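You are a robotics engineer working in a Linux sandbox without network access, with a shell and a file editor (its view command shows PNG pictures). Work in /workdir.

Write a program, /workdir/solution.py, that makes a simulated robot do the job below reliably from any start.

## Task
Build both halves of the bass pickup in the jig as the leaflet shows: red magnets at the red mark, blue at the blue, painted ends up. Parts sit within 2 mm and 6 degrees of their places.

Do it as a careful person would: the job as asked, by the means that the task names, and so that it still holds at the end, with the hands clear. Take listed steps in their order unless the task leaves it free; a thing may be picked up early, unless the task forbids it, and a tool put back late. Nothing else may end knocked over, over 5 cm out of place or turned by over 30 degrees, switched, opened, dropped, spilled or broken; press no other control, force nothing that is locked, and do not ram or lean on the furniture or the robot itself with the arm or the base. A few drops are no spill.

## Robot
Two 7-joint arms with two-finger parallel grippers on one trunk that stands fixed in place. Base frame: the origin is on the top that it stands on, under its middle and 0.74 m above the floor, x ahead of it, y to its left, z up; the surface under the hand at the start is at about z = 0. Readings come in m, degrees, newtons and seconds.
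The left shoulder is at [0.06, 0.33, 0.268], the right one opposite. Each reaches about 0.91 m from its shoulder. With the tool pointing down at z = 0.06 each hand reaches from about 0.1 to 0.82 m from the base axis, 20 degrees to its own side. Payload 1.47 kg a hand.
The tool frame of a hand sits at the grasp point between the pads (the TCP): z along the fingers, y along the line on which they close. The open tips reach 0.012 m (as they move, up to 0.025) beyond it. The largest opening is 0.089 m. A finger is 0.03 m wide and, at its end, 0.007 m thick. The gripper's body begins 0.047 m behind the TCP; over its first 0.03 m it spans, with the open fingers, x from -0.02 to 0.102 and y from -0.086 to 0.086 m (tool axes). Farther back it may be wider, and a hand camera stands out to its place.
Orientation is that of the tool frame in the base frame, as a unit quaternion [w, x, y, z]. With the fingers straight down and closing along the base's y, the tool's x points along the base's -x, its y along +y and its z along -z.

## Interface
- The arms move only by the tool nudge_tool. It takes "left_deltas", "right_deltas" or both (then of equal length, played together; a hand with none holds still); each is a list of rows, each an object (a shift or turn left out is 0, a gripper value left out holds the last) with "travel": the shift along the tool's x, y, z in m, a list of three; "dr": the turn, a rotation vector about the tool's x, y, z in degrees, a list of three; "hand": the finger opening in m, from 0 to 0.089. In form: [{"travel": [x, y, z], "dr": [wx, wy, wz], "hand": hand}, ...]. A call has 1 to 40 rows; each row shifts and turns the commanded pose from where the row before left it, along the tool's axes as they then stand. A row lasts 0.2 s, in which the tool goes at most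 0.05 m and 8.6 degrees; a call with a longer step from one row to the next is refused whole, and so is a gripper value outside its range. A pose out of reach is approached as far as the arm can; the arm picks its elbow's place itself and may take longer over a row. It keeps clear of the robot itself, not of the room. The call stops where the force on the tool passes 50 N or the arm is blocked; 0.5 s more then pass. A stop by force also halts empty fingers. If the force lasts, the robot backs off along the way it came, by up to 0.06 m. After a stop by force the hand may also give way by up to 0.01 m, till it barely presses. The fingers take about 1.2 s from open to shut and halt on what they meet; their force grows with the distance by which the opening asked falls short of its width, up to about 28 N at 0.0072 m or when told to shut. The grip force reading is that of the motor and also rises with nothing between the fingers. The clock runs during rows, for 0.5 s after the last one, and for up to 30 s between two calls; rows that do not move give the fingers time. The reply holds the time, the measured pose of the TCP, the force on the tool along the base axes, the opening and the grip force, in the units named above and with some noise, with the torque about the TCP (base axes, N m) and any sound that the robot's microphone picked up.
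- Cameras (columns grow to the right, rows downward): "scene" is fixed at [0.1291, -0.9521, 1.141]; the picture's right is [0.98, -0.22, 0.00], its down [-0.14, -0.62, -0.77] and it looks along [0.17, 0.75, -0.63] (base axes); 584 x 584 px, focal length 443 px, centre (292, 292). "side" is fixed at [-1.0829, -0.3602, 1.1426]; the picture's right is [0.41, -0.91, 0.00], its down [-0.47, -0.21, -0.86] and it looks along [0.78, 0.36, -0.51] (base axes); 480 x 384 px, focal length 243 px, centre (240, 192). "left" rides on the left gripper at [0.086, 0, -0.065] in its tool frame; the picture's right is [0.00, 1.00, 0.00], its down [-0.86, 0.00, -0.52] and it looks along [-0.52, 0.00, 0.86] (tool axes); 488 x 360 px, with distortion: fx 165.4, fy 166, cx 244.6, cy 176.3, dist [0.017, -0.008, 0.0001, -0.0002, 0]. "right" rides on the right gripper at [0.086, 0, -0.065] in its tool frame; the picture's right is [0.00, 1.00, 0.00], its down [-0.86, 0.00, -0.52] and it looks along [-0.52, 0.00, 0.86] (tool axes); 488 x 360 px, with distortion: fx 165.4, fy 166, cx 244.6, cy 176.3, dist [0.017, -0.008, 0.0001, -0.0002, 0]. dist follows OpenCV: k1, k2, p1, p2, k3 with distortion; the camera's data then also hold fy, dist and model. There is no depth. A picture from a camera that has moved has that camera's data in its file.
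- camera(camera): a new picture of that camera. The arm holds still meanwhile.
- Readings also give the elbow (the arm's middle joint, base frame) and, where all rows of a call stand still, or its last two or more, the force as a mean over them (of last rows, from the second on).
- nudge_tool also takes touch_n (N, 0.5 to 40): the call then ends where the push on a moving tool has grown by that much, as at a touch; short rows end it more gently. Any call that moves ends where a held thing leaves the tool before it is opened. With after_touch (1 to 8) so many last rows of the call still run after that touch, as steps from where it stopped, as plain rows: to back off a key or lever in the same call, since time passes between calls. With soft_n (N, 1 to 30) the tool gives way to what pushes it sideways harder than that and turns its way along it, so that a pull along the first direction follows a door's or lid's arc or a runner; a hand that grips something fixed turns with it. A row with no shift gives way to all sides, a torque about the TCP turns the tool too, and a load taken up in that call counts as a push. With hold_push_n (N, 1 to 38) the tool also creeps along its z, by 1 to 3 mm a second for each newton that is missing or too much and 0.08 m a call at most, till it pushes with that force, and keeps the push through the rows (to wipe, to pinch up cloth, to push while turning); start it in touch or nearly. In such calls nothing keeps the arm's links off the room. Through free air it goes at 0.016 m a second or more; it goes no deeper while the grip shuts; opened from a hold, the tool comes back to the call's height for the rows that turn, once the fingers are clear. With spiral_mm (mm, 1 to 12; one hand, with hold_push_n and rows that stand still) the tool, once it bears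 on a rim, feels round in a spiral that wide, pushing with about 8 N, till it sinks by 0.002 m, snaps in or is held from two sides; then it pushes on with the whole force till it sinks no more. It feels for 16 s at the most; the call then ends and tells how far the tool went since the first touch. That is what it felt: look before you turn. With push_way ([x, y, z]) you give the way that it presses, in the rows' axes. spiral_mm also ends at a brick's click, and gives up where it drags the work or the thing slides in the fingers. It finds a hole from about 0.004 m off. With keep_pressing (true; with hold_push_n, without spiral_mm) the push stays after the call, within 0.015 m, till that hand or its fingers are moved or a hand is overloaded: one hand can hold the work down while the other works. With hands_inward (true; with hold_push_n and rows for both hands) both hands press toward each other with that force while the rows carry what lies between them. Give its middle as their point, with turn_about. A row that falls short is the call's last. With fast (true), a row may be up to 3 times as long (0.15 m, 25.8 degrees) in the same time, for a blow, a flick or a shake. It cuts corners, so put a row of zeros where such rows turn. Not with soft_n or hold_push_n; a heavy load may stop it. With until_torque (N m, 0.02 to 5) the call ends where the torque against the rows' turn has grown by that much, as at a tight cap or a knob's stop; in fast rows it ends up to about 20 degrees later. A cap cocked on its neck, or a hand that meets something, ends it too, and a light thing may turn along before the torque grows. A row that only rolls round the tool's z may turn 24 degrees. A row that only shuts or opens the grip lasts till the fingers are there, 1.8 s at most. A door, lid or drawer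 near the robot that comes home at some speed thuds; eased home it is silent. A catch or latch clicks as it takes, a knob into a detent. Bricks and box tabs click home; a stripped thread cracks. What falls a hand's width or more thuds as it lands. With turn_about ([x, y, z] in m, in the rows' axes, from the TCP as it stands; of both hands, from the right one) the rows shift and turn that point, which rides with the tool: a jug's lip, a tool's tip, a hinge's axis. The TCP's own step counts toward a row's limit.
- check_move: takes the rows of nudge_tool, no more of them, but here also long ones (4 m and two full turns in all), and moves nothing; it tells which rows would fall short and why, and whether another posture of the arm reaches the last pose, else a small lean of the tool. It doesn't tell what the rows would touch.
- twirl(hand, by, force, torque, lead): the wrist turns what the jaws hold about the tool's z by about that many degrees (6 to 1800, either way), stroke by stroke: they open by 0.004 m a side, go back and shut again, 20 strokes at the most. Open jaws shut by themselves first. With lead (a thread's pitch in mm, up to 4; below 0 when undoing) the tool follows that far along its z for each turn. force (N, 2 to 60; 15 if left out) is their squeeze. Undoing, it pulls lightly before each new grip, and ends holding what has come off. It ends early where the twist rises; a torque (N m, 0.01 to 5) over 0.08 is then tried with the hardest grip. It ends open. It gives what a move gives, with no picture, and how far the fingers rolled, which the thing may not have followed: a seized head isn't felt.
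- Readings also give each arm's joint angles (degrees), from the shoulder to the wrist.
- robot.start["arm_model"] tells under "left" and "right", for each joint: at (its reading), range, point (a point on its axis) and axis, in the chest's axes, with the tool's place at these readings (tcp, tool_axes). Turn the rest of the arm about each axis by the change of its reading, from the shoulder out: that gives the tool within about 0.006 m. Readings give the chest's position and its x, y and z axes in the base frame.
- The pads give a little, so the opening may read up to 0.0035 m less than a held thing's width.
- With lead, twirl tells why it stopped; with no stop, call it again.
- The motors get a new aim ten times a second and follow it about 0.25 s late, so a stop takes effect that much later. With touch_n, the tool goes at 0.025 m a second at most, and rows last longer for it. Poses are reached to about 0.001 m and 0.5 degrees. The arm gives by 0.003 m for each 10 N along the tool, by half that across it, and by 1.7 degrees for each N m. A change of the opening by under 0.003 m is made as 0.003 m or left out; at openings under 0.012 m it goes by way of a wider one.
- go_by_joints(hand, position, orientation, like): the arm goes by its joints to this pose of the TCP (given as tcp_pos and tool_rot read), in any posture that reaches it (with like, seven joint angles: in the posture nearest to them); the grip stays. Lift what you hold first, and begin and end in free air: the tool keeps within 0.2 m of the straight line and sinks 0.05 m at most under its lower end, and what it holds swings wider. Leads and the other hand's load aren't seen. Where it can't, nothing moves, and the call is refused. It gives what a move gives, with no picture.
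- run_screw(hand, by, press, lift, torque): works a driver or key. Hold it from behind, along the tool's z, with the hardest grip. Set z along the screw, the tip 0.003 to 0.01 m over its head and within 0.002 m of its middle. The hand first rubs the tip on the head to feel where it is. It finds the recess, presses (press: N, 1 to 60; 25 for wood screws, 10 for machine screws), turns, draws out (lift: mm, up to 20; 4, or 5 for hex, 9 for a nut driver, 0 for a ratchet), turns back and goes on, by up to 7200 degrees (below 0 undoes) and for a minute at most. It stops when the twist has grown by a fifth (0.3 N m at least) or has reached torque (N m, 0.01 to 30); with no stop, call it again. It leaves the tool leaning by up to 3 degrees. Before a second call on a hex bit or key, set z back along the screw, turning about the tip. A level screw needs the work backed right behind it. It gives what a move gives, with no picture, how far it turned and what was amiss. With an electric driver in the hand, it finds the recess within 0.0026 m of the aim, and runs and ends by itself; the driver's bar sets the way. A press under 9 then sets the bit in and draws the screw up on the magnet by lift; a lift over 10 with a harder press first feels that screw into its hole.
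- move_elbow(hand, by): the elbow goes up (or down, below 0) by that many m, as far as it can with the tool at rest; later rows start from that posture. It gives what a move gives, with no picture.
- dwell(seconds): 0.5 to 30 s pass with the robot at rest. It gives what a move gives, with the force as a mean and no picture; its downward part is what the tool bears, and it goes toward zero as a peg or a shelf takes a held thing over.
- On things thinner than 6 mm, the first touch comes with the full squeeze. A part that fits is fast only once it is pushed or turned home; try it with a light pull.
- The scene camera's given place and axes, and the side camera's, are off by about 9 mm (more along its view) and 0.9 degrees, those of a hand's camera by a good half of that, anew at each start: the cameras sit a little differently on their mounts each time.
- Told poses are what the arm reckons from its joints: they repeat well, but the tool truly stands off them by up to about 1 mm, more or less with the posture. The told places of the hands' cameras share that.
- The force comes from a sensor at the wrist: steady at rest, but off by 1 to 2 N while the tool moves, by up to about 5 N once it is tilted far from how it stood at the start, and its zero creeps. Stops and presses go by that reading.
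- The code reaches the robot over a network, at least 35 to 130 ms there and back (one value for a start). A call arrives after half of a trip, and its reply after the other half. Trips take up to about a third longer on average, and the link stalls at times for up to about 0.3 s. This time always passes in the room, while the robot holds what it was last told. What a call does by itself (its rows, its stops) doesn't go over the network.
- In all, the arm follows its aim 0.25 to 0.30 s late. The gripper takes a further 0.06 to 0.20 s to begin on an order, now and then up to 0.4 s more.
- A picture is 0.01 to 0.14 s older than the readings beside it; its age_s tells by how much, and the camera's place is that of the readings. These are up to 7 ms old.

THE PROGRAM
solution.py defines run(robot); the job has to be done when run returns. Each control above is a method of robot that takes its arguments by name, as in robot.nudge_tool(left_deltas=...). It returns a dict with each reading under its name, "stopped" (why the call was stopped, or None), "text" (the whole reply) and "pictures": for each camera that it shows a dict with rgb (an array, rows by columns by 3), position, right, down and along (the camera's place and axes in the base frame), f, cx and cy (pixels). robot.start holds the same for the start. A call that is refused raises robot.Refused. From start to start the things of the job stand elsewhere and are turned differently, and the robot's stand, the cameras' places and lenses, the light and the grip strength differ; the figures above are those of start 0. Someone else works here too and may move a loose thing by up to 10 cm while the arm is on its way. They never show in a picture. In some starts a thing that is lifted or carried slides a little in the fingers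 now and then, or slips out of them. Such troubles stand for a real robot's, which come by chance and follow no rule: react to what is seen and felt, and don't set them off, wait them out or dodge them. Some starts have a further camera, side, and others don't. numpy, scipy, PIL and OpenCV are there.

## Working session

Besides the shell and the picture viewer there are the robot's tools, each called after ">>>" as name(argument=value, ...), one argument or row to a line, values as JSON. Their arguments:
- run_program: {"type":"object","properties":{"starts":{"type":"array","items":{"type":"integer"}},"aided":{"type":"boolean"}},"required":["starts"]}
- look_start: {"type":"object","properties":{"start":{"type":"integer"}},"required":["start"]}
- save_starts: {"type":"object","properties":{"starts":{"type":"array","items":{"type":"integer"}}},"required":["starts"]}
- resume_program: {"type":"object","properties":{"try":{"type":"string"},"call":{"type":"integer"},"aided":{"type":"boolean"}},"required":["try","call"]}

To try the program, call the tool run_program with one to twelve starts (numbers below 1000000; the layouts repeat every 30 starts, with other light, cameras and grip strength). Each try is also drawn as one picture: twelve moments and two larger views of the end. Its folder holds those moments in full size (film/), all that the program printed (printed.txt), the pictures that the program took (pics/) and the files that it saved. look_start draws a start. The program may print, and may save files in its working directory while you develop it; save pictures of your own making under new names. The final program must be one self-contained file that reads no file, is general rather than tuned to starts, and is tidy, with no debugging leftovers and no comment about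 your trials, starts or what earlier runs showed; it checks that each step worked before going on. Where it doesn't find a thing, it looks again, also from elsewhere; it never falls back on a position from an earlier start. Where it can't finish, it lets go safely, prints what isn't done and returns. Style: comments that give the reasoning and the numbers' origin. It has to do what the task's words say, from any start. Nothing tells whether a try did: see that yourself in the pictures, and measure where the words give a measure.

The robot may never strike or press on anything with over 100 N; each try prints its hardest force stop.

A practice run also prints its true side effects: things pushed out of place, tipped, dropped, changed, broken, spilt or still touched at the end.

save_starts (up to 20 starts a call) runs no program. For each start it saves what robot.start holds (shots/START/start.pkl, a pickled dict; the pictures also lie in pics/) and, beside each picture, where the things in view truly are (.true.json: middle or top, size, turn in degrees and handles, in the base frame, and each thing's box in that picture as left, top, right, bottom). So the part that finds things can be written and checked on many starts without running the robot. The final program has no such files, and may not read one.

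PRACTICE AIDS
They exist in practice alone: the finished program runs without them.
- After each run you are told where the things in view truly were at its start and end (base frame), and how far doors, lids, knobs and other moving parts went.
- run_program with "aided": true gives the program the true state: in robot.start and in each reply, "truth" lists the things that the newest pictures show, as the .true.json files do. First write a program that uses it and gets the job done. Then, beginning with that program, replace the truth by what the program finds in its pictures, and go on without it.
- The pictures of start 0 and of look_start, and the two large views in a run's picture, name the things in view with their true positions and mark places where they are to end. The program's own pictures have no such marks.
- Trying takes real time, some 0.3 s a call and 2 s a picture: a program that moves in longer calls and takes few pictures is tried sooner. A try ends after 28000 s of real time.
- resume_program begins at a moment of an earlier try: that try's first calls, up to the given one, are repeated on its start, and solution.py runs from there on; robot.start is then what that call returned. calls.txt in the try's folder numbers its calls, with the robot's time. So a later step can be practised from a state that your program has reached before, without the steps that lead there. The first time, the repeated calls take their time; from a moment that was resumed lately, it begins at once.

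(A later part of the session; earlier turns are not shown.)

>>> run_program(
  starts=[10,12,34,28],
  aided=true,
)

```text
start 10: the program ran to its end; ended at 997 s after 817 calls; force stops 0; side effects: none; picture: runs/032_start10/film.png
truly, at the start (base frame, m): pickup jig middle [0.316, -0.032, 0.012], turned 118.0 degrees; brass base plate middle [0.259, 0.23, 0.017], turned -87.0 degrees; wound coil middle [0.256, 0.325, 0.008], turned -16.0 degrees; pickup cover middle [0.334, 0.298, 0.012], turned 129.0 degrees; north pole magnet middle [0.284, -0.202, 0.022], turned -90.0 degrees; north pole magnet middle [0.284, -0.234, 0.022], turned -90.0 degrees; north pole magnet middle [0.336, -0.266, 0.022], turned -90.0 degrees; north pole magnet middle [0.336, -0.298, 0.022], turned -90.0 degrees; brass base plate middle [0.259, 0.14, 0.017], turned -92.0 degrees; wound coil middle [0.323, 0.14, 0.016], turned -85.0 degrees; pickup cover middle [0.387, 0.14, 0.015], turned -96.0 degrees; south pole magnet middle [0.336, -0.202, 0.022], turned -90.0 degrees; south pole magnet middle [0.336, -0.234, 0.022], turned -90.0 degrees; south pole magnet middle [0.284, -0.266, 0.022], turned -90.0 degrees; south pole magnet middle [0.26, -0.327, 0.01], turned 17.0 degrees; pickup leaflet middle [0.545, -0.086, 0.133], turned -92.0 degrees
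truly, at the end (base frame, m): pickup jig middle [0.316, -0.032, 0.012], turned 118.0 degrees; brass base plate middle [0.317, 0.014, 0.019], turned -62.0 degrees; wound coil middle [0.316, -0.077, 0.028], turned 118.0 degrees; pickup cover middle [0.316, -0.077, 0.031], turned -62.0 degrees; north pole magnet middle [0.284, -0.202, 0.022], turned -90.0 degrees; north pole magnet middle [0.284, -0.234, 0.022], turned -90.0 degrees; brass base plate middle [0.315, -0.077, 0.019], turned -62.0 degrees; wound coil middle [0.317, 0.014, 0.028], turned 117.0 degrees; pickup cover middle [0.316, 0.013, 0.031], turned -63.0 degrees; south pole magnet middle [0.336, -0.202, 0.022], turned -90.0 degrees; south pole magnet middle [0.284, -0.266, 0.022], turned -90.0 degrees; south pole magnet middle [0.26, -0.327, 0.01], turned 17.0 degrees
truly, parts that move: brown shipping carton back wall turns from 90 (shut) to 0 (open) degrees: 178 at the start, 178 to 178 on the way, 178 at the end; brown shipping carton left wall turns from 90 (shut) to 0 (open) degrees: 2 at the start, 2 to 2 on the way, 2 at the end; brown shipping carton back bottom flap turns from 90 (shut) to 0 (open) degrees: 0 at the start, 0 to 0 on the way, 0 at the end; brown shipping carton left bottom flap turns from 90 (shut) to 0 (open) degrees: 0 at the start, 0 to 0 on the way, 0 at the end; brown shipping carton front bottom flap turns from 90 (shut) to 0 (open) degrees: 0 at the start, 0 to 0 on the way, 0 at the end
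nothing was found for a coil at the blue mark; looking again
a cover at the red mark would not go in; looking again
a coil at the red mark does not seem to sit right; looking again
a upturned cover part is not where it was; looking again
Both halves are built.

start 12: the program ran to its end; ended at 923 s after 780 calls; force stops 0; side effects: none; picture: runs/032_start12/film.png
truly, at the start (base frame, m): pickup jig middle [0.205, -0.088, 0.012], turned 145.0 degrees; brass base plate middle [0.209, 0.18, 0.017], turned -87.0 degrees; wound coil middle [0.241, 0.275, 0.008], turned -2.0 degrees; pickup cover middle [0.334, 0.272, 0.007], turned 141.0 degrees; north pole magnet middle [0.233, -0.255, 0.022], turned -85.0 degrees; north pole magnet middle [0.291, -0.314, 0.022], turned -85.0 degrees; north pole magnet middle [0.331, -0.305, 0.004], turned 134.0 degrees; brass base plate middle [0.209, 0.09, 0.017], turned -92.0 degrees; wound coil middle [0.273, 0.09, 0.016], turned -85.0 degrees; pickup cover middle [0.337, 0.09, 0.015], turned -96.0 degrees; south pole magnet middle [0.296, -0.207, 0.004], turned -156.0 degrees; south pole magnet middle [0.288, -0.282, 0.022], turned -85.0 degrees; south pole magnet middle [0.199, -0.357, 0.004], turned -84.0 degrees; south pole magnet middle [0.242, -0.351, 0.022], turned -85.0 degrees; pickup leaflet middle [0.498, -0.051, 0.133], turned -85.0 degrees; coil board middle [0.275, 0.135, 0.008], turned -90.0 degrees
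truly, at the end (base frame, m): pickup jig middle [0.205, -0.088, 0.012], turned 145.0 degrees; wound coil middle [0.225, -0.129, 0.028], turned -35.0 degrees; pickup cover middle [0.225, -0.13, 0.031], turned 145.0 degrees; north pole magnet middle [0.233, -0.255, 0.022], turned -85.0 degrees; north pole magnet middle [0.213, -0.23, 0.01], turned -55.0 degrees; north pole magnet middle [0.291, -0.314, 0.022], turned -85.0 degrees; north pole magnet middle [0.331, -0.305, 0.004], turned 134.0 degrees; wound coil middle [0.185, -0.047, 0.028], turned -35.0 degrees; pickup cover middle [0.185, -0.047, 0.031], turned -35.0 degrees; south pole magnet middle [0.288, -0.282, 0.022], turned -85.0 degrees; south pole magnet middle [0.199, -0.357, 0.004], turned -84.0 degrees; south pole magnet middle [0.242, -0.351, 0.022], turned -85.0 degrees
a part has slipped out of the right hand; looking again
the fingers did not get hold of a coil on edge part; looking again
a part has slipped out of the left hand; looking again
Both halves are built.

start 34: the program ran to its end; ended at 726 s after 564 calls; force stops 0; side effects: none; picture: runs/032_start34/film.png
truly, at the start (base frame, m): pickup jig middle [0.255, -0.036, 0.012], turned -58.0 degrees; brass base plate middle [0.259, 0.23, 0.017], turned -87.0 degrees; wound coil middle [0.323, 0.23, 0.016], turned -94.0 degrees; pickup cover middle [0.307, 0.312, 0.007], turned 172.0 degrees; north pole magnet middle [0.288, -0.202, 0.022], turned -94.0 degrees; north pole magnet middle [0.245, -0.243, 0.004], turned -56.0 degrees; north pole magnet middle [0.335, -0.27, 0.022], turned -94.0 degrees; north pole magnet middle [0.333, -0.301, 0.022], turned -94.0 degrees; brass base plate middle [0.259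, 0.14, 0.017], turned -92.0 degrees; wound coil middle [0.326, 0.155, 0.016], turned 98.0 degrees; pickup cover middle [0.387, 0.14, 0.015], turned -96.0 degrees; south pole magnet middle [0.34, -0.206, 0.022], turned -94.0 degrees; south pole magnet middle [0.368, -0.194, 0.01], turned 26.0 degrees; south pole magnet middle [0.24, -0.275, 0.004], turned -63.0 degrees; south pole magnet middle [0.284, -0.325, 0.01], turned 77.0 degrees; magnet stand middle [0.311, -0.252, 0.009], turned -94.0 degrees
truly, at the end (base frame, m): pickup jig middle [0.255, -0.036, 0.012], turned -58.0 degrees; wound coil middle [0.252, 0.01, 0.028], turned 122.0 degrees; pickup cover middle [0.252, 0.01, 0.031], turned 122.0 degrees; north pole magnet middle [0.288, -0.202, 0.022], turned -94.0 degrees; north pole magnet middle [0.245, -0.243, 0.004], turned -56.0 degrees; north pole magnet middle [0.335, -0.27, 0.022], turned -94.0 degrees; north pole magnet middle [0.333, -0.301, 0.022], turned -94.0 degrees; wound coil middle [0.258, -0.082, 0.028], turned 122.0 degrees; pickup cover middle [0.258, -0.081, 0.031], turned -58.0 degrees; south pole magnet middle [0.34, -0.206, 0.022], turned -94.0 degrees; south pole magnet middle [0.368, -0.194, 0.01], turned 26.0 degrees; south pole magnet middle [0.24, -0.275, 0.004], turned -63.0 degrees; south pole magnet middle [0.284, -0.325, 0.01], turned 77.0 degrees
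the fingers met something on their way to a cover part; looking again
Both halves are built.

start 28: the program ran to its end; ended at 1149 s after 961 calls; force stops 3, the hardest at 126 N; side effects: none; picture: runs/032_start28/film.png
truly, at the start (base frame, m): pickup jig middle [0.279, -0.057, 0.012], turned 145.0 degrees; brass base plate middle [0.259, 0.23, 0.017], turned -87.0 degrees; wound coil middle [0.283, 0.313, 0.008], turned 80.0 degrees; pickup cover middle [0.371, 0.292, 0.011], turned 171.0 degrees; north pole magnet middle [0.284, -0.202, 0.022], turned -90.0 degrees; north pole magnet middle [0.284, -0.234, 0.022], turned -90.0 degrees; north pole magnet middle [0.385, -0.278, 0.004], turned -52.0 degrees; north pole magnet middle [0.336, -0.298, 0.022], turned -90.0 degrees; brass base plate middle [0.259, 0.14, 0.017], turned -92.0 degrees; wound coil middle [0.323, 0.14, 0.016], turned -85.0 degrees; pickup cover middle [0.4, 0.097, 0.015], turned -80.0 degrees; south pole magnet middle [0.336, -0.202, 0.022], turned -90.0 degrees; south pole magnet middle [0.336, -0.234, 0.022], turned -90.0 degrees; south pole magnet middle [0.284, -0.266, 0.022], turned -90.0 degrees; south pole magnet middle [0.284, -0.329, 0.01], turned 163.0 degrees; pickup leaflet middle [0.558, 0.011, 0.133], turned -86.0 degrees
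truly, at the end (base frame, m): pickup jig middle [0.279, -0.057, 0.012], turned 145.0 degrees; brass base plate middle [0.299, -0.098, 0.019], turned -35.0 degrees; wound coil middle [0.299, -0.099, 0.028], turned 145.0 degrees; pickup cover middle [0.299, -0.099, 0.031], turned -35.0 degrees; north pole magnet middle [0.284, -0.202, 0.022], turned -90.0 degrees; north pole magnet middle [0.284, -0.234, 0.022], turned -90.0 degrees; brass base plate middle [0.259, -0.016, 0.019], turned -35.0 degrees; wound coil middle [0.259, -0.016, 0.028], turned 145.0 degrees; pickup cover middle [0.259, -0.016, 0.031], turned -35.0 degrees; south pole magnet middle [0.336, -0.202, 0.022], turned -90.0 degrees; south pole magnet middle [0.284, -0.266, 0.022], turned -90.0 degrees; south pole magnet middle [0.284, -0.329, 0.01], turned 163.0 degrees
the right arm was stopped in row 2 (right hand): the force on the tool passed its limit at 63 N (the readings are from after the stop); looking again
the right arm was stopped in row 2 (right hand): the force on the tool passed its limit at 126 N (the readings are from after the stop); looking again
the right arm was stopped in row 2 (right hand): the force on the tool passed its limit at 56 N (the readings are from after the stop); looking again
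a plate at the blue mark does not seem to sit right; looking again
no hand can get at the part for a plate at the blue mark; looking again
the fingers met something on their way to a plate part; looking again
a cover at the blue mark would not go in; looking again
Both halves are built.
```

```bash
cd /workdir && grep -v "sweep\|  loose [rb]\|calibrate\|settle\|held \[\|done take\|    jig" runs/032_start28/dbg.txt | cut -c1-200 | head -150
```

```text
    POSTURE right [-132.0, 3.0, 0.0, 101.0, -0.0, 75.0, -62.0] [-123.0, 3.0, -9.0, 101.0, 1.0, 76.0, -62.0]
  cal right [-3.6, 3.8, -0.8] [-0.04  0.12  0.09] [278.8, -56.5, 18.0] yaw 145.5 tilt 0.0 m 0.99 s 0.97
  cal left [3.3, -1.7, 4.8] [-0.17  0.12  0.04] [278.6, -56.9, 18.0] yaw 145.7 tilt 0.0 m 0.99 s 0.99
  done audit
  loose plate [258.2, 139.6, 18.0] yaw 87.9 tilt 0.0 m 0.66 s 1.00
  loose plate [258.1, 229.4, 18.1] yaw 93.0 tilt 0.0 m 0.62 s 1.00
  loose coil [323.4, 140.2, 24.5] yaw 95.3 tilt 0.0 m 0.65 s 1.00
  loose coil [282.6, 312.9, 16.1] yaw 81.5 tilt 0.0 m 0.63 s 1.00
  loose cover [371.4, 294.7, 17.8] yaw 171.5 tilt 17.6 m 0.77 s 1.00
  loose cover [400.7, 98.1, 22.7] yaw 100.4 tilt 0.0 m 0.70 s 1.00
  done recover
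  look #14 take t 125
    part [399.5, 97.8, 22.0] yaw -79.7 tilt 0.0 m 1.00 s 1.00 TRUE d [-0.5, 0.8, 0.0] yaw -80.0 tilt 0
    feel False short [-0.1, 0.3, 0.1] p [399.6, 98.1, 33.6] f [0.0, 0.1, 0.1] w 72.8
    grip p [399.7, 98.2, 33.8] f [-0.3, 0.1, 0.5] w 60.9
TUMBLE cover half
  look #15 hand_over t 146
  look #16 hand_over t 147
    offer upturned cover [302.7, 28.2, 178.3] yaw 179.1 tilt 77.2 m 0.68 s 0.89 moved [-2.0, -1.6, 3.0] yaw -0.0 tilt 12.8
  look #17 hand_over t 148
    offer upturned cover [302.3, 28.3, 178.4] yaw 179.1 tilt 77.0 m 0.58 s 0.92 moved [0.4, 0.1, 0.1] yaw 0.0 tilt 0.2
    feel False short [-0.1, 0.1, 0.2] p [302.5, 43.6, 175.0] f [0.3, 0.7, -0.2] w 42.7
    grip p [302.5, 43.8, 175.1] f [0.1, 0.7, 0.7] w 31.8
    grip p [300.3, -0.4, 179.9] f [1.7, 0.5, -2.9] w 73.1
    POSTURE right [-132.0, 3.0, 0.0, 101.0, -0.0, 75.0, -62.0] [-120.0, 3.0, -12.0, 102.0, 1.0, 75.0, -62.0]
  done hand_over
now upturned cover
    POSTURE left [14.0, 1.0, 6.0, 149.0, 46.0, 76.0, -66.0] [5.0, 2.0, 15.0, 148.0, 46.0, 76.0, -66.0]
    POSTURE left [34.0, -0.0, 0.0, 139.0, 0.0, 42.0, -46.0] [24.0, -0.0, 10.0, 139.0, 0.0, 42.0, -46.0]
    grip p [400.5, 98.1, 69.6] f [-0.3, 0.7, 0.2] w 88.6
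  look #18 take t 176
    part [370.2, 294.0, 17.9] yaw -8.4 tilt 17.2 m 0.98 s 1.00 TRUE d [-1.1, -0.0, 0.2] yaw 171.0 tilt 18
    feel False short [-0.0, -0.3, -0.6] p [371.1, 297.6, 29.7] f [0.6, 0.7, 0.4] w 72.4
    grip p [370.7, 297.3, 29.2] f [0.2, 0.6, 0.4] w 61.2
TUMBLE cover soft
    grip p [371.1, 294.7, 57.9] f [-0.8, 0.7, 0.0] w 88.9
    POSTURE left [-132.0, 3.0, 0.0, 101.0, 0.0, 75.0, -62.0] [-120.0, 3.0, -13.0, 101.0, 1.0, 76.0, -62.0]
  look #19 take t 212
    part [322.6, 140.4, 24.0] yaw 95.7 tilt 0.0 m 0.99 s 1.00 TRUE d [-0.4, 0.4, 0.0] yaw -85.0 tilt 0
    feel False short [0.2, 0.2, -0.3] p [322.8, 140.3, 36.0] f [-0.6, 0.1, 0.4] w 68.3
    grip p [322.8, 140.5, 36.3] f [-0.4, -0.1, 0.3] w 56.0
TUMBLE coil soft
    grip p [323.5, 140.4, 58.0] f [1.6, 0.8, -2.4] w 88.9
    REFUSED go_by_joints it found no way there; nothing moved
    OOR the right arm finds no way to [ 0.33  -0.213  0.198] [-270.0, -700.0, 300.0] yaw -70.0 tilt 0.0 [16.0, -24.0, -0.0, 169.0, 105.0, 63.0, -147.0]
  !! take the right arm finds no way to [ 0.33  -0.213  0.198]
tumble setback the right arm finds no way to [ 0.33  -0.213  0.198]
    POSTURE right [-132.0, 3.0, 0.0, 101.0, -0.0, 75.0, -62.0] [-116.0, 4.0, -17.0, 101.0, 1.0, 76.0, -62.0]
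  done audit
  loose plate [386.5, 286.9, 3.5] yaw -5.2 tilt 0.0 m 0.73 s 1.00
  loose plate [258.3, 229.9, 18.1] yaw 93.3 tilt 0.0 m 0.68 s 1.00
  loose coil [282.2, 313.5, 15.8] yaw 80.9 tilt 0.0 m 0.75 s 0.98
  loose coil on edge [321.9, 154.7, 35.9] yaw -0.3 tilt 0.0 m 0.74 s 1.00
  loose upturned cover [385.1, 290.7, 17.0] yaw 174.7 tilt 16.1 m 0.86 s 0.92
  loose cover on edge [235.9, 589.3, 38.2] yaw 0.8 tilt 0.0 m 0.58 s 0.67
  done recover
  done audit
  loose plate [258.3, 229.1, 17.2] yaw 92.8 tilt 0.0 m 0.70 s 0.82
  loose plate [280.9, 298.4, 10.7] yaw 80.3 tilt 0.0 m 0.64 s 1.00
  loose coil on edge [323.5, 154.2, 34.2] yaw 180.0 tilt 0.0 m 0.71 s 1.00
  loose coil [283.6, 312.7, 15.5] yaw 81.5 tilt 0.0 m 0.67 s 1.00
  loose upturned cover [383.3, 290.2, 18.6] yaw 174.4 tilt 14.0 m 0.89 s 1.00
  loose upturned cover [401.1, 97.2, 23.4] yaw 101.1 tilt 0.0 m 0.75 s 1.00
  done recover
PLAN a plate at the red mark  right plate cost 1.3 drawback 0.0 [258.3, 229.1, 17.2] yaw -87.2 tilt 0.0 real 810
  look #36 take t 354
    part [258.7, 230.7, 18.2] yaw -86.5 tilt 0.0 m 1.00 s 1.00 TRUE d [-0.3, 0.7, 0.2] yaw -87.0 tilt 0
    feel False short [-0.5, -0.0, -0.4] p [258.7, 230.2, 39.7] f [-0.6, 0.7, 0.1] w 37.4
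    grip p [258.6, 230.6, 39.5] f [-0.3, 0.6, 0.1] w 25.9
  look #37 try_in t 365
    load [0.6, 0.2, 21.6] yaw 179.9 tilt 0.1 m 0.95 blind TRUE d [-0.3, 1.2, 0.3] yaw -35.0 tilt 0
    feel True short [0.2, 0.4, -2.4] p [299.3, -97.4, 43.1] f [-0.7, 0.7, 0.7] w 25.9
    TRY plate 0 True
    grip p [299.4, -97.8, 44.3] f [-0.3, 0.6, 0.1] w 32.9
  look #38 seat t 374
    seated a plate at the red mark True off [0.0, 0.2, 0.7] yaw 0.0 tilt 0.3 m 1.00 s 1.00 TRUE d [0.0, 0.9, 0.9] yaw -35.0 tilt 0
  done seat
PLAN a plate at the blue mark  right plate cost 15.3 drawback 3.8 [280.9, 298.4, 10.7] yaw -99.7 tilt 0.0 real 927
  look #39 take t 380
    part [280.6, 303.3, 15.3] yaw -100.7 tilt 0.0 m 0.73 s 1.00 TRUE d [21.6, 163.3, -2.7] yaw -92.0 tilt 0
    feel False short [-0.6, -0.3, 0.5] p [281.8, 311.8, 39.0] f [0.3, 0.8, -0.5] w 36.0
    grip p [282.1, 312.6, 38.9] f [0.3, 0.6, -0.5] w 25.9
  look #40 try_in t 391
    load [-14.1, 0.4, 20.5] yaw 178.5 tilt 14.9 m 0.58 blind TRUE d [-40.4, 83.4, 15.9] yaw -35.0 tilt 0
    feel True short [2.0, 0.1, -6.7] p [251.9, -10.3, 50.1] f [0.1, 1.3, -0.2] w 25.9
    TRY plate 0 False
  look #41 try_in t 395
    load [-1.2, 0.3, 13.0] yaw 179.8 tilt 10.6 m 0.63 blind TRUE d [-40.9, 81.1, 13.2] yaw -35.0 tilt 0
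    STOP stopped in row 2 (right hand): the force on the tool passed its limit at 63 N (the readings are from after the stop); the commanded pose is now the measured one t 398.3
  !! try_in the right arm was stopped in row 2 (right hand): the force on the tool passed its limit at 63 N (the readings are from after the stop)
  !! seat the right arm was stopped in row 2 (right hand): the force on the tool passed its limit at 63 N (the readings are from after the stop)
    grip p [259.8, -15.9, 109.8] f [-0.1, 1.1, -0.7] w 25.9
  look #42 recover t 402
  look #43 recover t 405
  done recover
  look #44 try_in t 413
    load [0.5, 0.3, 8.6] yaw 179.6 tilt 6.6 m 0.93 blind TRUE d [-40.9, 82.7, 13.0] yaw -35.0 tilt 0
    STOP stopped in row 2 (right hand): the force on the tool passed its limit at 126 N (the readings are from after the stop); the commanded pose is now the measured one t 415.9
  !! try_in the right arm was stopped in row 2 (right hand): the force on the tool passed its limit at 126 N (the readings are from after the stop)
  !! seat the right arm was stopped in row 2 (right hand): the force on the tool passed its limit at 126 N (the readings are from after the stop)
    grip p [259.3, -15.6, 110.2] f [-0.6, 0.1, -0.6] w 25.9
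  look #45 recover t 424
  look #46 recover t 426
  done recover
  look #47 try_in t 429
    load [-1.3, 0.1, 9.1] yaw 178.8 tilt 4.5 m 0.61 blind TRUE d [-40.5, 82.8, 12.3] yaw -35.0 tilt 0
    STOP stopped in row 2 (right hand): the force on the tool passed its limit at 56 N (the readings are from after the stop); the commanded pose is now the measured one t 432.0
  !! try_in the right arm was stopped in row 2 (right hand): the force on the tool passed its limit at 56 N (the readings are from after the stop)
  !! seat the right arm was stopped in row 2 (right hand): the force on the tool passed its limit at 56 N (the readings are from after the stop)
    grip p [254.2, -10.6, 109.3] f [0.1, 0.7, -0.4] w 25.9
  look #48 recover t 436
  look #49 recover t 438
  done recover
  look #50 put_aside t 441
    feel True short [2.1, 0.3, -7.9] p [215.2, -54.2, 47.8] f [-0.2, 1.2, 0.4] w 25.9
    grip p [215.2, -54.6, 48.7] f [0.0, 1.1, 0.1] w 32.9
  done put_aside
PLAN a plate at the blue mark  right plate cost 4.0 drawback 3.8 [222.2, -59.3, 20.0] yaw -34.8 tilt 0.0 m 1.00 s -1.00 real 1195
  look #51 take t 451
    part [211.3, -51.6, 34.2] yaw -35.0 tilt 0.0 m 1.00 s 1.00 TRUE d [-87.7, 46.4, 14.2] yaw -35.0 tilt 0
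PLAN a plate at the blue mark  right plate cost 0.1 drawback 0.0 [211.3, -51.6, 34.2] yaw -35.0 tilt 0.0 m 1.00 s 1.00 real 1203
  look #52 take t 452
    part [211.3, -51.2, 34.9] yaw -35.0 tilt 0.0 m 1.00 s 1.00 TRUE d [-87.7, 46.8, 14.9] yaw -35.0 tilt 0
    feel False short [-0.2, 0.2, -0.3] p [211.6, -51.1, 56.3] f [-0.2, 0.3, 0.2] w 38.5
    grip p [211.6, -51.2, 56.3] f [-0.1, 0.6, 0.2] w 25.9
  look #53 try_in t 461
    load [0.2, 0.3, 20.8] yaw 179.5 tilt 0.0 m 0.97 blind TRUE d [-40.7, 83.0, 14.6] yaw -35.0 tilt 0
    feel True short [0.3, 0.1, -3.8] p [258.3, -14.9, 44.4] f [-0.6, 0.1, 1.3] w 25.9
    TRY plate 0 True
    grip p [258.4, -15.6, 45.0] f [-0.3, 0.1, 0.0] w 32.9
  look #54 seat t 470
    seated a plate at the blue mark False off [0.7, -1.9, -1.1] yaw 0.1 tilt 1.5 m 0.73 s 1.00 TRUE d [-39.8, 85.0, -0.9] yaw -35.0 tilt 0
  !! seat a plate at the blue mark does not seem to sit right
    POSTURE right [-132.0, 3.0, 0.0, 101.0, -0.0, 75.0, -62.0] [-123.0, 3.0, -9.0, 101.0, 0.0, 75.0, -62.0]
    POSTURE left [42.0, 5.0, 0.0, 122.0, 11.0, 65.0, -144.0] [33.0, 5.0, 9.0, 122.0, 10.0, 65.0, -143.0]
  look #63 audit t 501
    seated a plate at the red mark False off [-0.2, 0.9, 0.9] yaw 0.7 tilt 2.7 m 0.98 s 1.00 TRUE d [-0.5, -0.4, 1.4] yaw -35.0 tilt 0
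  look #64 audit t 509
    seated a plate at the red mark True off [-0.1, 0.1, 0.2] yaw 0.4 tilt 0.4 m 0.93 s 1.00 TRUE d [0.2, 0.2, 0.6] yaw -35.0 tilt 0
  look #65 audit t 512
    seated a plate at the blue mark False off [3.4, -0.2, -1.3] yaw -0.8 tilt 3.3 m 0.68 s 1.00 TRUE d [-42.9, 84.6, -0.5] yaw -35.0 tilt 0
  look #66 audit t 516
    seated a plate at the blue mark False off [-1.5, -0.3, 0.4] yaw 0.0 tilt 2.6 m 0.65 s 1.00 TRUE d [-38.8, 82.0, 0.4] yaw -35.0 tilt 0
  done audit
  loose plate [298.4, -108.2, -0.4] yaw 146.0 tilt 0.0 m 0.72 s 0.82
  loose coil [260.6, -17.9, 32.9] yaw 145.5 tilt 0.0 m 0.83 s 0.67
  loose coil on edge [323.7, 153.9, 35.2] yaw 0.2 tilt 0.0 m 0.71 s 1.00
  loose upturned cover [383.6, 290.5, 18.3] yaw 174.4 tilt 14.0 m 0.90 s 0.97
  loose upturned cover [401.3, 97.2, 22.7] yaw 102.0 tilt 0.0 m 0.79 s 0.99
  done recover
```

View /workdir/runs/032_start28/film.png

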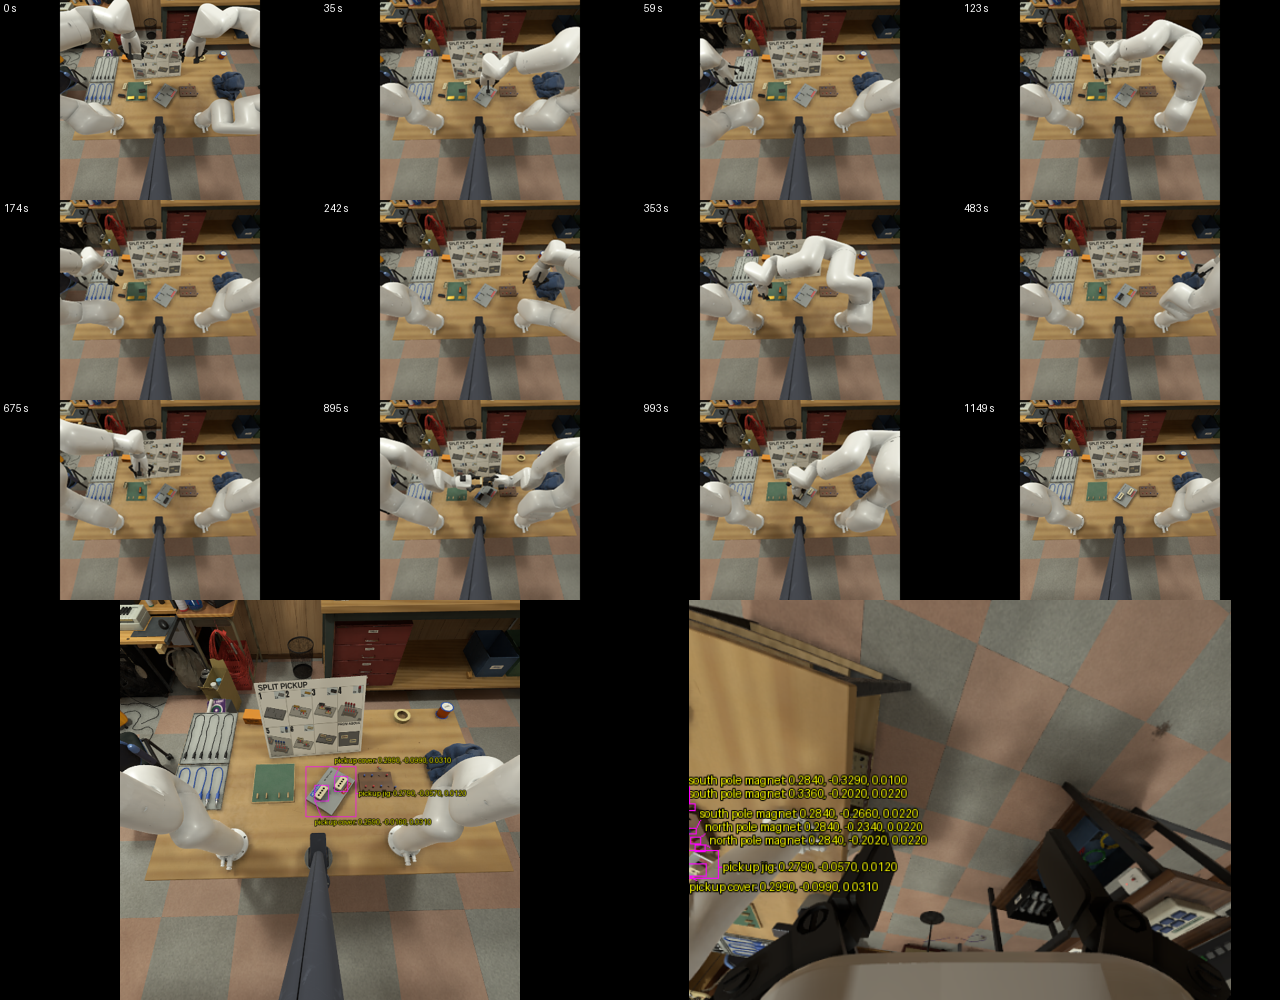

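```bash
cd /workdir && wc -l src/*.py && cat src/a_head.py src/b_arm.py
```

```text
  112 src/a_head.py
  222 src/b_arm.py
  306 src/c_view.py
  348 src/d_find.py
   14 src/dev.py
   48 src/dev2.py
   83 src/dev3.py
   41 src/dev4.py
  284 src/e_plan.py
  457 src/f_job.py
 1915 total
import contextlib
import copy
import itertools

import cv2
import numpy as np
from scipy import ndimage
from scipy.optimize import least_squares
from scipy.spatial.transform import Rotation

MM = 0.001
UP = np.array([0.0, 0.0, 1.0])


class Setback(Exception):
    """A step did not work; whoever catches this looks again and tries anew."""


class Slip(Setback):
    """A part has left the hand."""


class OutOfReach(Setback):
    """The arm cannot get there. Nothing was touched, so another way can be tried at once."""


# --------------------------------------------------------------------------- geometry

def turn(vector):
    """Rotation matrix of a rotation vector (radians)."""
    return cv2.Rodrigues(np.asarray(vector, float))[0]


def turn_vector(matrix):
    return Rotation.from_matrix(matrix).as_rotvec()


def about_z(degrees):
    return turn([0, 0, np.radians(degrees)])


def about_y(degrees):
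    return turn([0, np.radians(degrees), 0])


def pointing_down(yaw):
    """Tool axes with the fingers down. At yaw 0 the hand's camera is on the robot's side."""
    return about_z(yaw) @ np.diag([-1.0, 1.0, -1.0])


def heading(vector):
    return np.degrees(np.arctan2(vector[1], vector[0]))


def wrap(degrees, period=360):
    return (degrees + period / 2) % period - period / 2


def unit(vector):
    return np.asarray(vector, float) / max(np.linalg.norm(vector), 1e-12)


class Pose:
    """A frame: `p` is its origin, the columns of `R` are its axes."""

    def __init__(self, p, R=np.eye(3)):
        self.p, self.R = np.array(p, float), np.array(R, float)

    def __call__(self, points):
        return np.asarray(points) @ self.R.T + self.p

    def __matmul__(self, other):
        return Pose(self(other.p), self.R @ other.R)

    def inv(self):
        return Pose(-self.R.T @ self.p, self.R.T)

    def shifted(self, by):
        return Pose(self.p + by, self.R)

    def raised(self, by):
        return self.shifted(UP * by)

    def backed(self, by):
        """Drawn back along its own z, as a hand draws back from what it points at."""
        return self.shifted(-self.R[:, 2] * by)

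    def spun(self, degrees):
        return Pose(self.p, self.R @ about_z(degrees))

    def levelled(self):
        return Pose(self.p, about_z(self.yaw))

    def at_height(self, z):
        return self.raised(z - self.p[2])

    def varied(self, change):
        """Shifted by change[:3] and turned by change[3:], along and about its own axes."""
        return self @ Pose(change[:3], turn(change[3:]))

    @property
    def yaw(self):
        return heading(self.R[:, 0])

    @property
    def tilt(self):
        return np.degrees(np.arccos(np.clip(abs(self.R[2, 2]), 0, 1)))



def angle_between(a, b):
    return np.degrees(np.linalg.norm(turn_vector(a.R.T @ b.R)))

# --------------------------------------------------------------------------- the arms

OPEN = 0.089
TRAVEL_Z = 0.11     # a held magnet hangs 36 mm lower, a swing dips by up to 15 mm, the work is 40 mm high
WRIST = 0.25        # from the TCP back to the wrist
ROLL_LIMIT = 171    # the last joint ends at 175 degrees


def tip_reach(opening):
    """How far the finger tips stand beyond the TCP. The fingers swing on 55 mm links, which
    stand straight at an opening of 17 mm: 12 mm when wide open, 25 mm at the most."""
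    return 0.0253 - 0.055 + np.sqrt(0.055 ** 2 - ((opening - 0.017) / 2) ** 2)


def overhead(pose):
    return pose.at_height(max(pose.p[2], TRAVEL_Z))


class Linkage:
    """Kinematics from the robot's own arm model; used to choose postures."""

    def __init__(self, model, chest):
        self.at, self.limits = np.array(model["at"]), np.array(model["range"])
        self.points = chest(model["point"])
        self.axes = np.array([unit(a) for a in model["axis"]]) @ chest.R.T
        self.tool = chest @ Pose(model["tcp"], np.transpose(model["tool_axes"]))

    def forward(self, joints):
        """The tool's pose and the Jacobian."""
        link, points, axes = Pose([0, 0, 0]), [], []
        for point, axis, angle in zip(self.points, self.axes, np.radians(joints - self.at)):
            points.append(link(point))
            axes.append(link.R @ axis)
            R = turn(axis * angle)
            link = link @ Pose(point - R @ point, R)
        tool, axes = link @ self.tool, np.array(axes)
        return tool, np.vstack([np.cross(axes, tool.p - points).T, axes.T])

    def solve(self, pose, joints):
        """Joint angles near `joints` that reach a pose, or None. The third joint, which
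        would swing the elbow aside, stays as it is."""
        weight = np.array([1, 1, 1, 0.2, 0.2, 0.2])     # a radian counts as the hand's length
        for _ in range(30):
            tool, jacobian = self.forward(joints)
            error = np.r_[pose.p - tool.p, turn_vector(pose.R @ tool.R.T)] * weight
            if np.linalg.norm(error) < 0.5 * MM:
                return wrap(joints - self.limits.mean(1)) + self.limits.mean(1)
            jacobian = jacobian * weight[:, None] * (np.arange(7) != 2)
            step = np.degrees(jacobian.T @ np.linalg.solve(jacobian @ jacobian.T + 1e-5 * np.eye(6), error))
            joints = joints + step * min(1, 25 / abs(step).max())
        return None

    def stops_between(self, start, goal):
        """Turning each joint evenly swings the hand on an arc. Where that would dip or
        bulge toward the leaflet by over 15 mm, these postures on the way straighten it."""
        halfway = (start + goal) / 2
        a, b, middle = (self.forward(joints)[0] for joints in (start, goal, halfway))
        x, z = min(middle.p[0], max(a.p[0], b.p[0], 0.33)), max(middle.p[2], min(a.p[2], b.p[2]))
        better = Pose([x, middle.p[1], z], middle.R)
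        stop = self.solve(better, halfway) if np.linalg.norm(better.p - middle.p) > 0.015 else None
        if stop is None:
            return []
        stop[6] = halfway[6]
        return [*self.stops_between(start, stop), stop, *self.stops_between(stop, goal)]


def rows_through(start, poses, step, degrees):
    """Rows for nudge_tool that lead through the poses, none longer than step and degrees.
    The robot plays rows to 0.1 mm only, so each row makes up for the rounding of the last."""
    rows, before, reached = [], np.zeros(3), start
    for pose in poses:
        shift, spin = pose.p - start.p, turn_vector(start.R.T @ pose.R)
        if np.linalg.norm(before) > MM and unit(shift) @ unit(before) < 0.5:
            rows.append({})     # the arm lags by a row and would cut the corner
        count = int(np.ceil(max(np.linalg.norm(shift) / step,
                                np.degrees(np.linalg.norm(spin)) / degrees, 1e-9)))
        for t in np.arange(1, count + 1) / count:
            gap = reached.inv() @ Pose(start.p + shift * t, start.R @ turn(spin * t))
            travel, dr = gap.p.round(4), np.degrees(turn_vector(gap.R)).round(1)
            rows.append({"travel": travel.tolist(), "dr": dr.tolist()})
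            reached = reached.varied(np.r_[travel, np.radians(dr)])
        start, before = pose, shift
    return rows


class Arm:
    def __init__(self, robot, side):
        start = robot.start
        self.robot, self.side = robot, side
        chest = Pose(start["chest position"], np.transpose(start["chest axes"]))
        self.linkage = Linkage(start["arm_model"][side], chest)
        self.column = self.linkage.points[0, :2]
        self.outward = np.sign(self.column[1])
        self.read(start)
        self.aim = self.pose        # rows count from the commanded pose, not the measured one
        self.eye = self.pose.inv()(start["pictures"][side]["position"])
        self.mount = np.zeros(6)    # how the camera sits off its told place, in its own axes
        self.calibrated = False

    def read(self, reply):
        def get(name):
            return np.array(reply[f"{self.side}_{name}"], float)
        self.pose = Pose(get("tcp_pos"), Rotation.from_quat(np.roll(get("tool_rot"), -1)).as_matrix())
        self.force, self.joints = get("contact_force"), get("joint angles")
        self.opening, self.reply = float(get("gripper_width")), reply

    def look(self):
        return View(self.robot.camera(camera=self.side)["pictures"][self.side], self)

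    def send(self, rows, **options):
        """Play some rows. Returns why they were stopped early, if they were."""
        self.read(self.robot.nudge_tool(**{f"{self.side}_deltas": rows}, **options))
        return self.outcome(expect_touch=bool(options))

    def outcome(self, expect_touch=False):
        stopped = self.reply["stopped"] or ""
        if "left the tool" in stopped:
            trouble = Slip(f"a part has slipped out of the {self.side} hand")
        elif stopped and not expect_touch:
            trouble = Setback(f"the {self.side} arm was {stopped.split(';')[0]}")
        elif "out of reach" in self.reply["text"]:
            trouble = OutOfReach(f"the {self.side} arm fell short")
        else:
            return stopped
        self.aim = self.pose
        raise trouble

    def move(self, *poses, step=0.04, hand=None):
        """Straight lines through free air."""
        rows = rows_through(self.aim, poses, step, 8.4)
        if hand is not None:
            rows[0]["hand"] = float(hand)
        for first in range(0, len(rows), 40):
            self.send(rows[first:first + 40])
        # The tool ends a steady half millimetre off its aim, give or take as much at random.
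        # Taking over a part of each miss cancels the one without chasing the other.
        miss = poses[-1].inv() @ self.pose
        share = 0.4 if np.linalg.norm(miss.p) < 2 * MM else 0.8
        self.aim = poses[-1].varied(np.r_[miss.p, turn_vector(miss.R)] * share)

    def settle(self, goal):
        """Come down onto a pose, and again from a little higher if that left the tool beside it."""
        self.move(goal, step=4 * MM)
        for _ in range(3):
            if np.linalg.norm((self.pose.p - goal.p)[:2]) > 0.35 * MM:
                self.move(goal.raised(2 * MM), goal)

    def feel(self, pose, newtons, step=2 * MM, slow=1.0):
        """Go straight toward a pose until something pushes back. A stop acts a row late, so
        the last stretch (`slow`), where a touch is due, goes in short steps."""
        start = self.aim
        way = unit(pose.p - start.p)
        near = pose.shifted(-way * slow) if np.linalg.norm(pose.p - start.p) > slow else start
        rows = rows_through(start, [near], 5 * MM, 4) if near is not start else []
        rows += rows_through(near, [pose], step, 4)
        touched = any(self.send(rows[first:first + 40], touch_n=newtons) for first in range(0, len(rows), 40))
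        # After a touch the commanded pose stays on the line, as far along as the tool got.
        self.aim = Pose(start.p + way * ((self.pose.p - start.p) @ way), pose.R) if touched else pose
        return touched

    def grip(self, opening):
        self.send([{"hand": float(opening)}])

    def reaches(self, poses):
        rows = rows_through(self.aim, poses, 0.3, 60)
        return "every row is in reach" in self.robot.check_move(**{f"{self.side}_deltas": rows})["text"]

    def first_in_reach(self, poses):
        return next((pose for pose in poses[:-1] if self.reaches([pose])), poses[-1])

    def rise(self):
        """Up to travelling height; slanting toward the bench's middle if a shoulder is in the way."""
        if self.aim.p[2] < TRAVEL_Z - 0.005:
            inward = unit([0.35, 0, 0] - self.aim.at_height(0).p)
            self.move(self.first_in_reach([overhead(self.aim).shifted(inward * by) for by in (0, 0.03, 0.06)]))

    def bearing(self, pose):
        """The direction in which the wrist stands from the arm's column."""
        return heading(pose.backed(WRIST).p[:2] - self.column)

    def roll(self, pose):
        """The last joint's angle with the fingers down and the elbow up. Its two ends lie
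        where the camera faces the column."""
        return wrap(heading(pose.R[:, 1] - np.cross(UP, pose.R[:, 0])) + 90 - self.bearing(pose))

    def posture(self, pose):
        """The joint angles at a pose with the elbow straight up, or None if the wrist would
        be near the end of its roll, or so nearly straight that it flips over."""
        # The left arm's first and last joint count the other way round.
        guess = np.array([-self.outward * self.bearing(pose), 0, 0, 130, 0, 50, self.outward * self.roll(pose)])
        joints = self.linkage.solve(pose, guess)
        return None if joints is None or abs(joints[6]) > ROLL_LIMIT or joints[5] < 10 else joints

    def can_descend_to(self, pose):
        low, high = self.posture(pose), self.posture(overhead(pose))
        return low is not None and high is not None and abs(low[6] - high[6]) < 90

    def swing(self, pose, joints):
        orientation = np.roll(Rotation.from_matrix(pose.R).as_quat(), 1)
        try:
            self.read(self.robot.go_by_joints(hand=self.side, position=pose.p.tolist(),
                                              orientation=orientation.tolist(), like=joints.tolist()))
        except self.robot.Refused:
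            raise OutOfReach(f"the {self.side} arm finds no way to {pose.p.round(3)}") from None
        self.outcome()
        self.aim = pose

    def go(self, goal, then=(), hand=None):
        """Travel to a pose from which the poses `then` are in reach: straight up, across by
        the joints, straight down. On long rows the elbow would wander until a joint jams."""
        if np.linalg.norm(goal.p[:2] - self.aim.p[:2]) > 0.03 or angle_between(self.aim, goal) > 20:
            joints = self.posture(overhead(goal))
            if joints is None:
                raise OutOfReach(f"the {self.side} arm has no posture for {goal.p.round(3)}")
            self.rise()
            for stop in self.linkage.stops_between(self.joints, joints):
                self.swing(self.linkage.forward(stop)[0], stop)
            self.swing(overhead(goal), joints)
        if not self.reaches([goal, *then]):
            raise OutOfReach(f"the {self.side} arm cannot reach {goal.p.round(3)}")
        self.move(goal, hand=hand)
```

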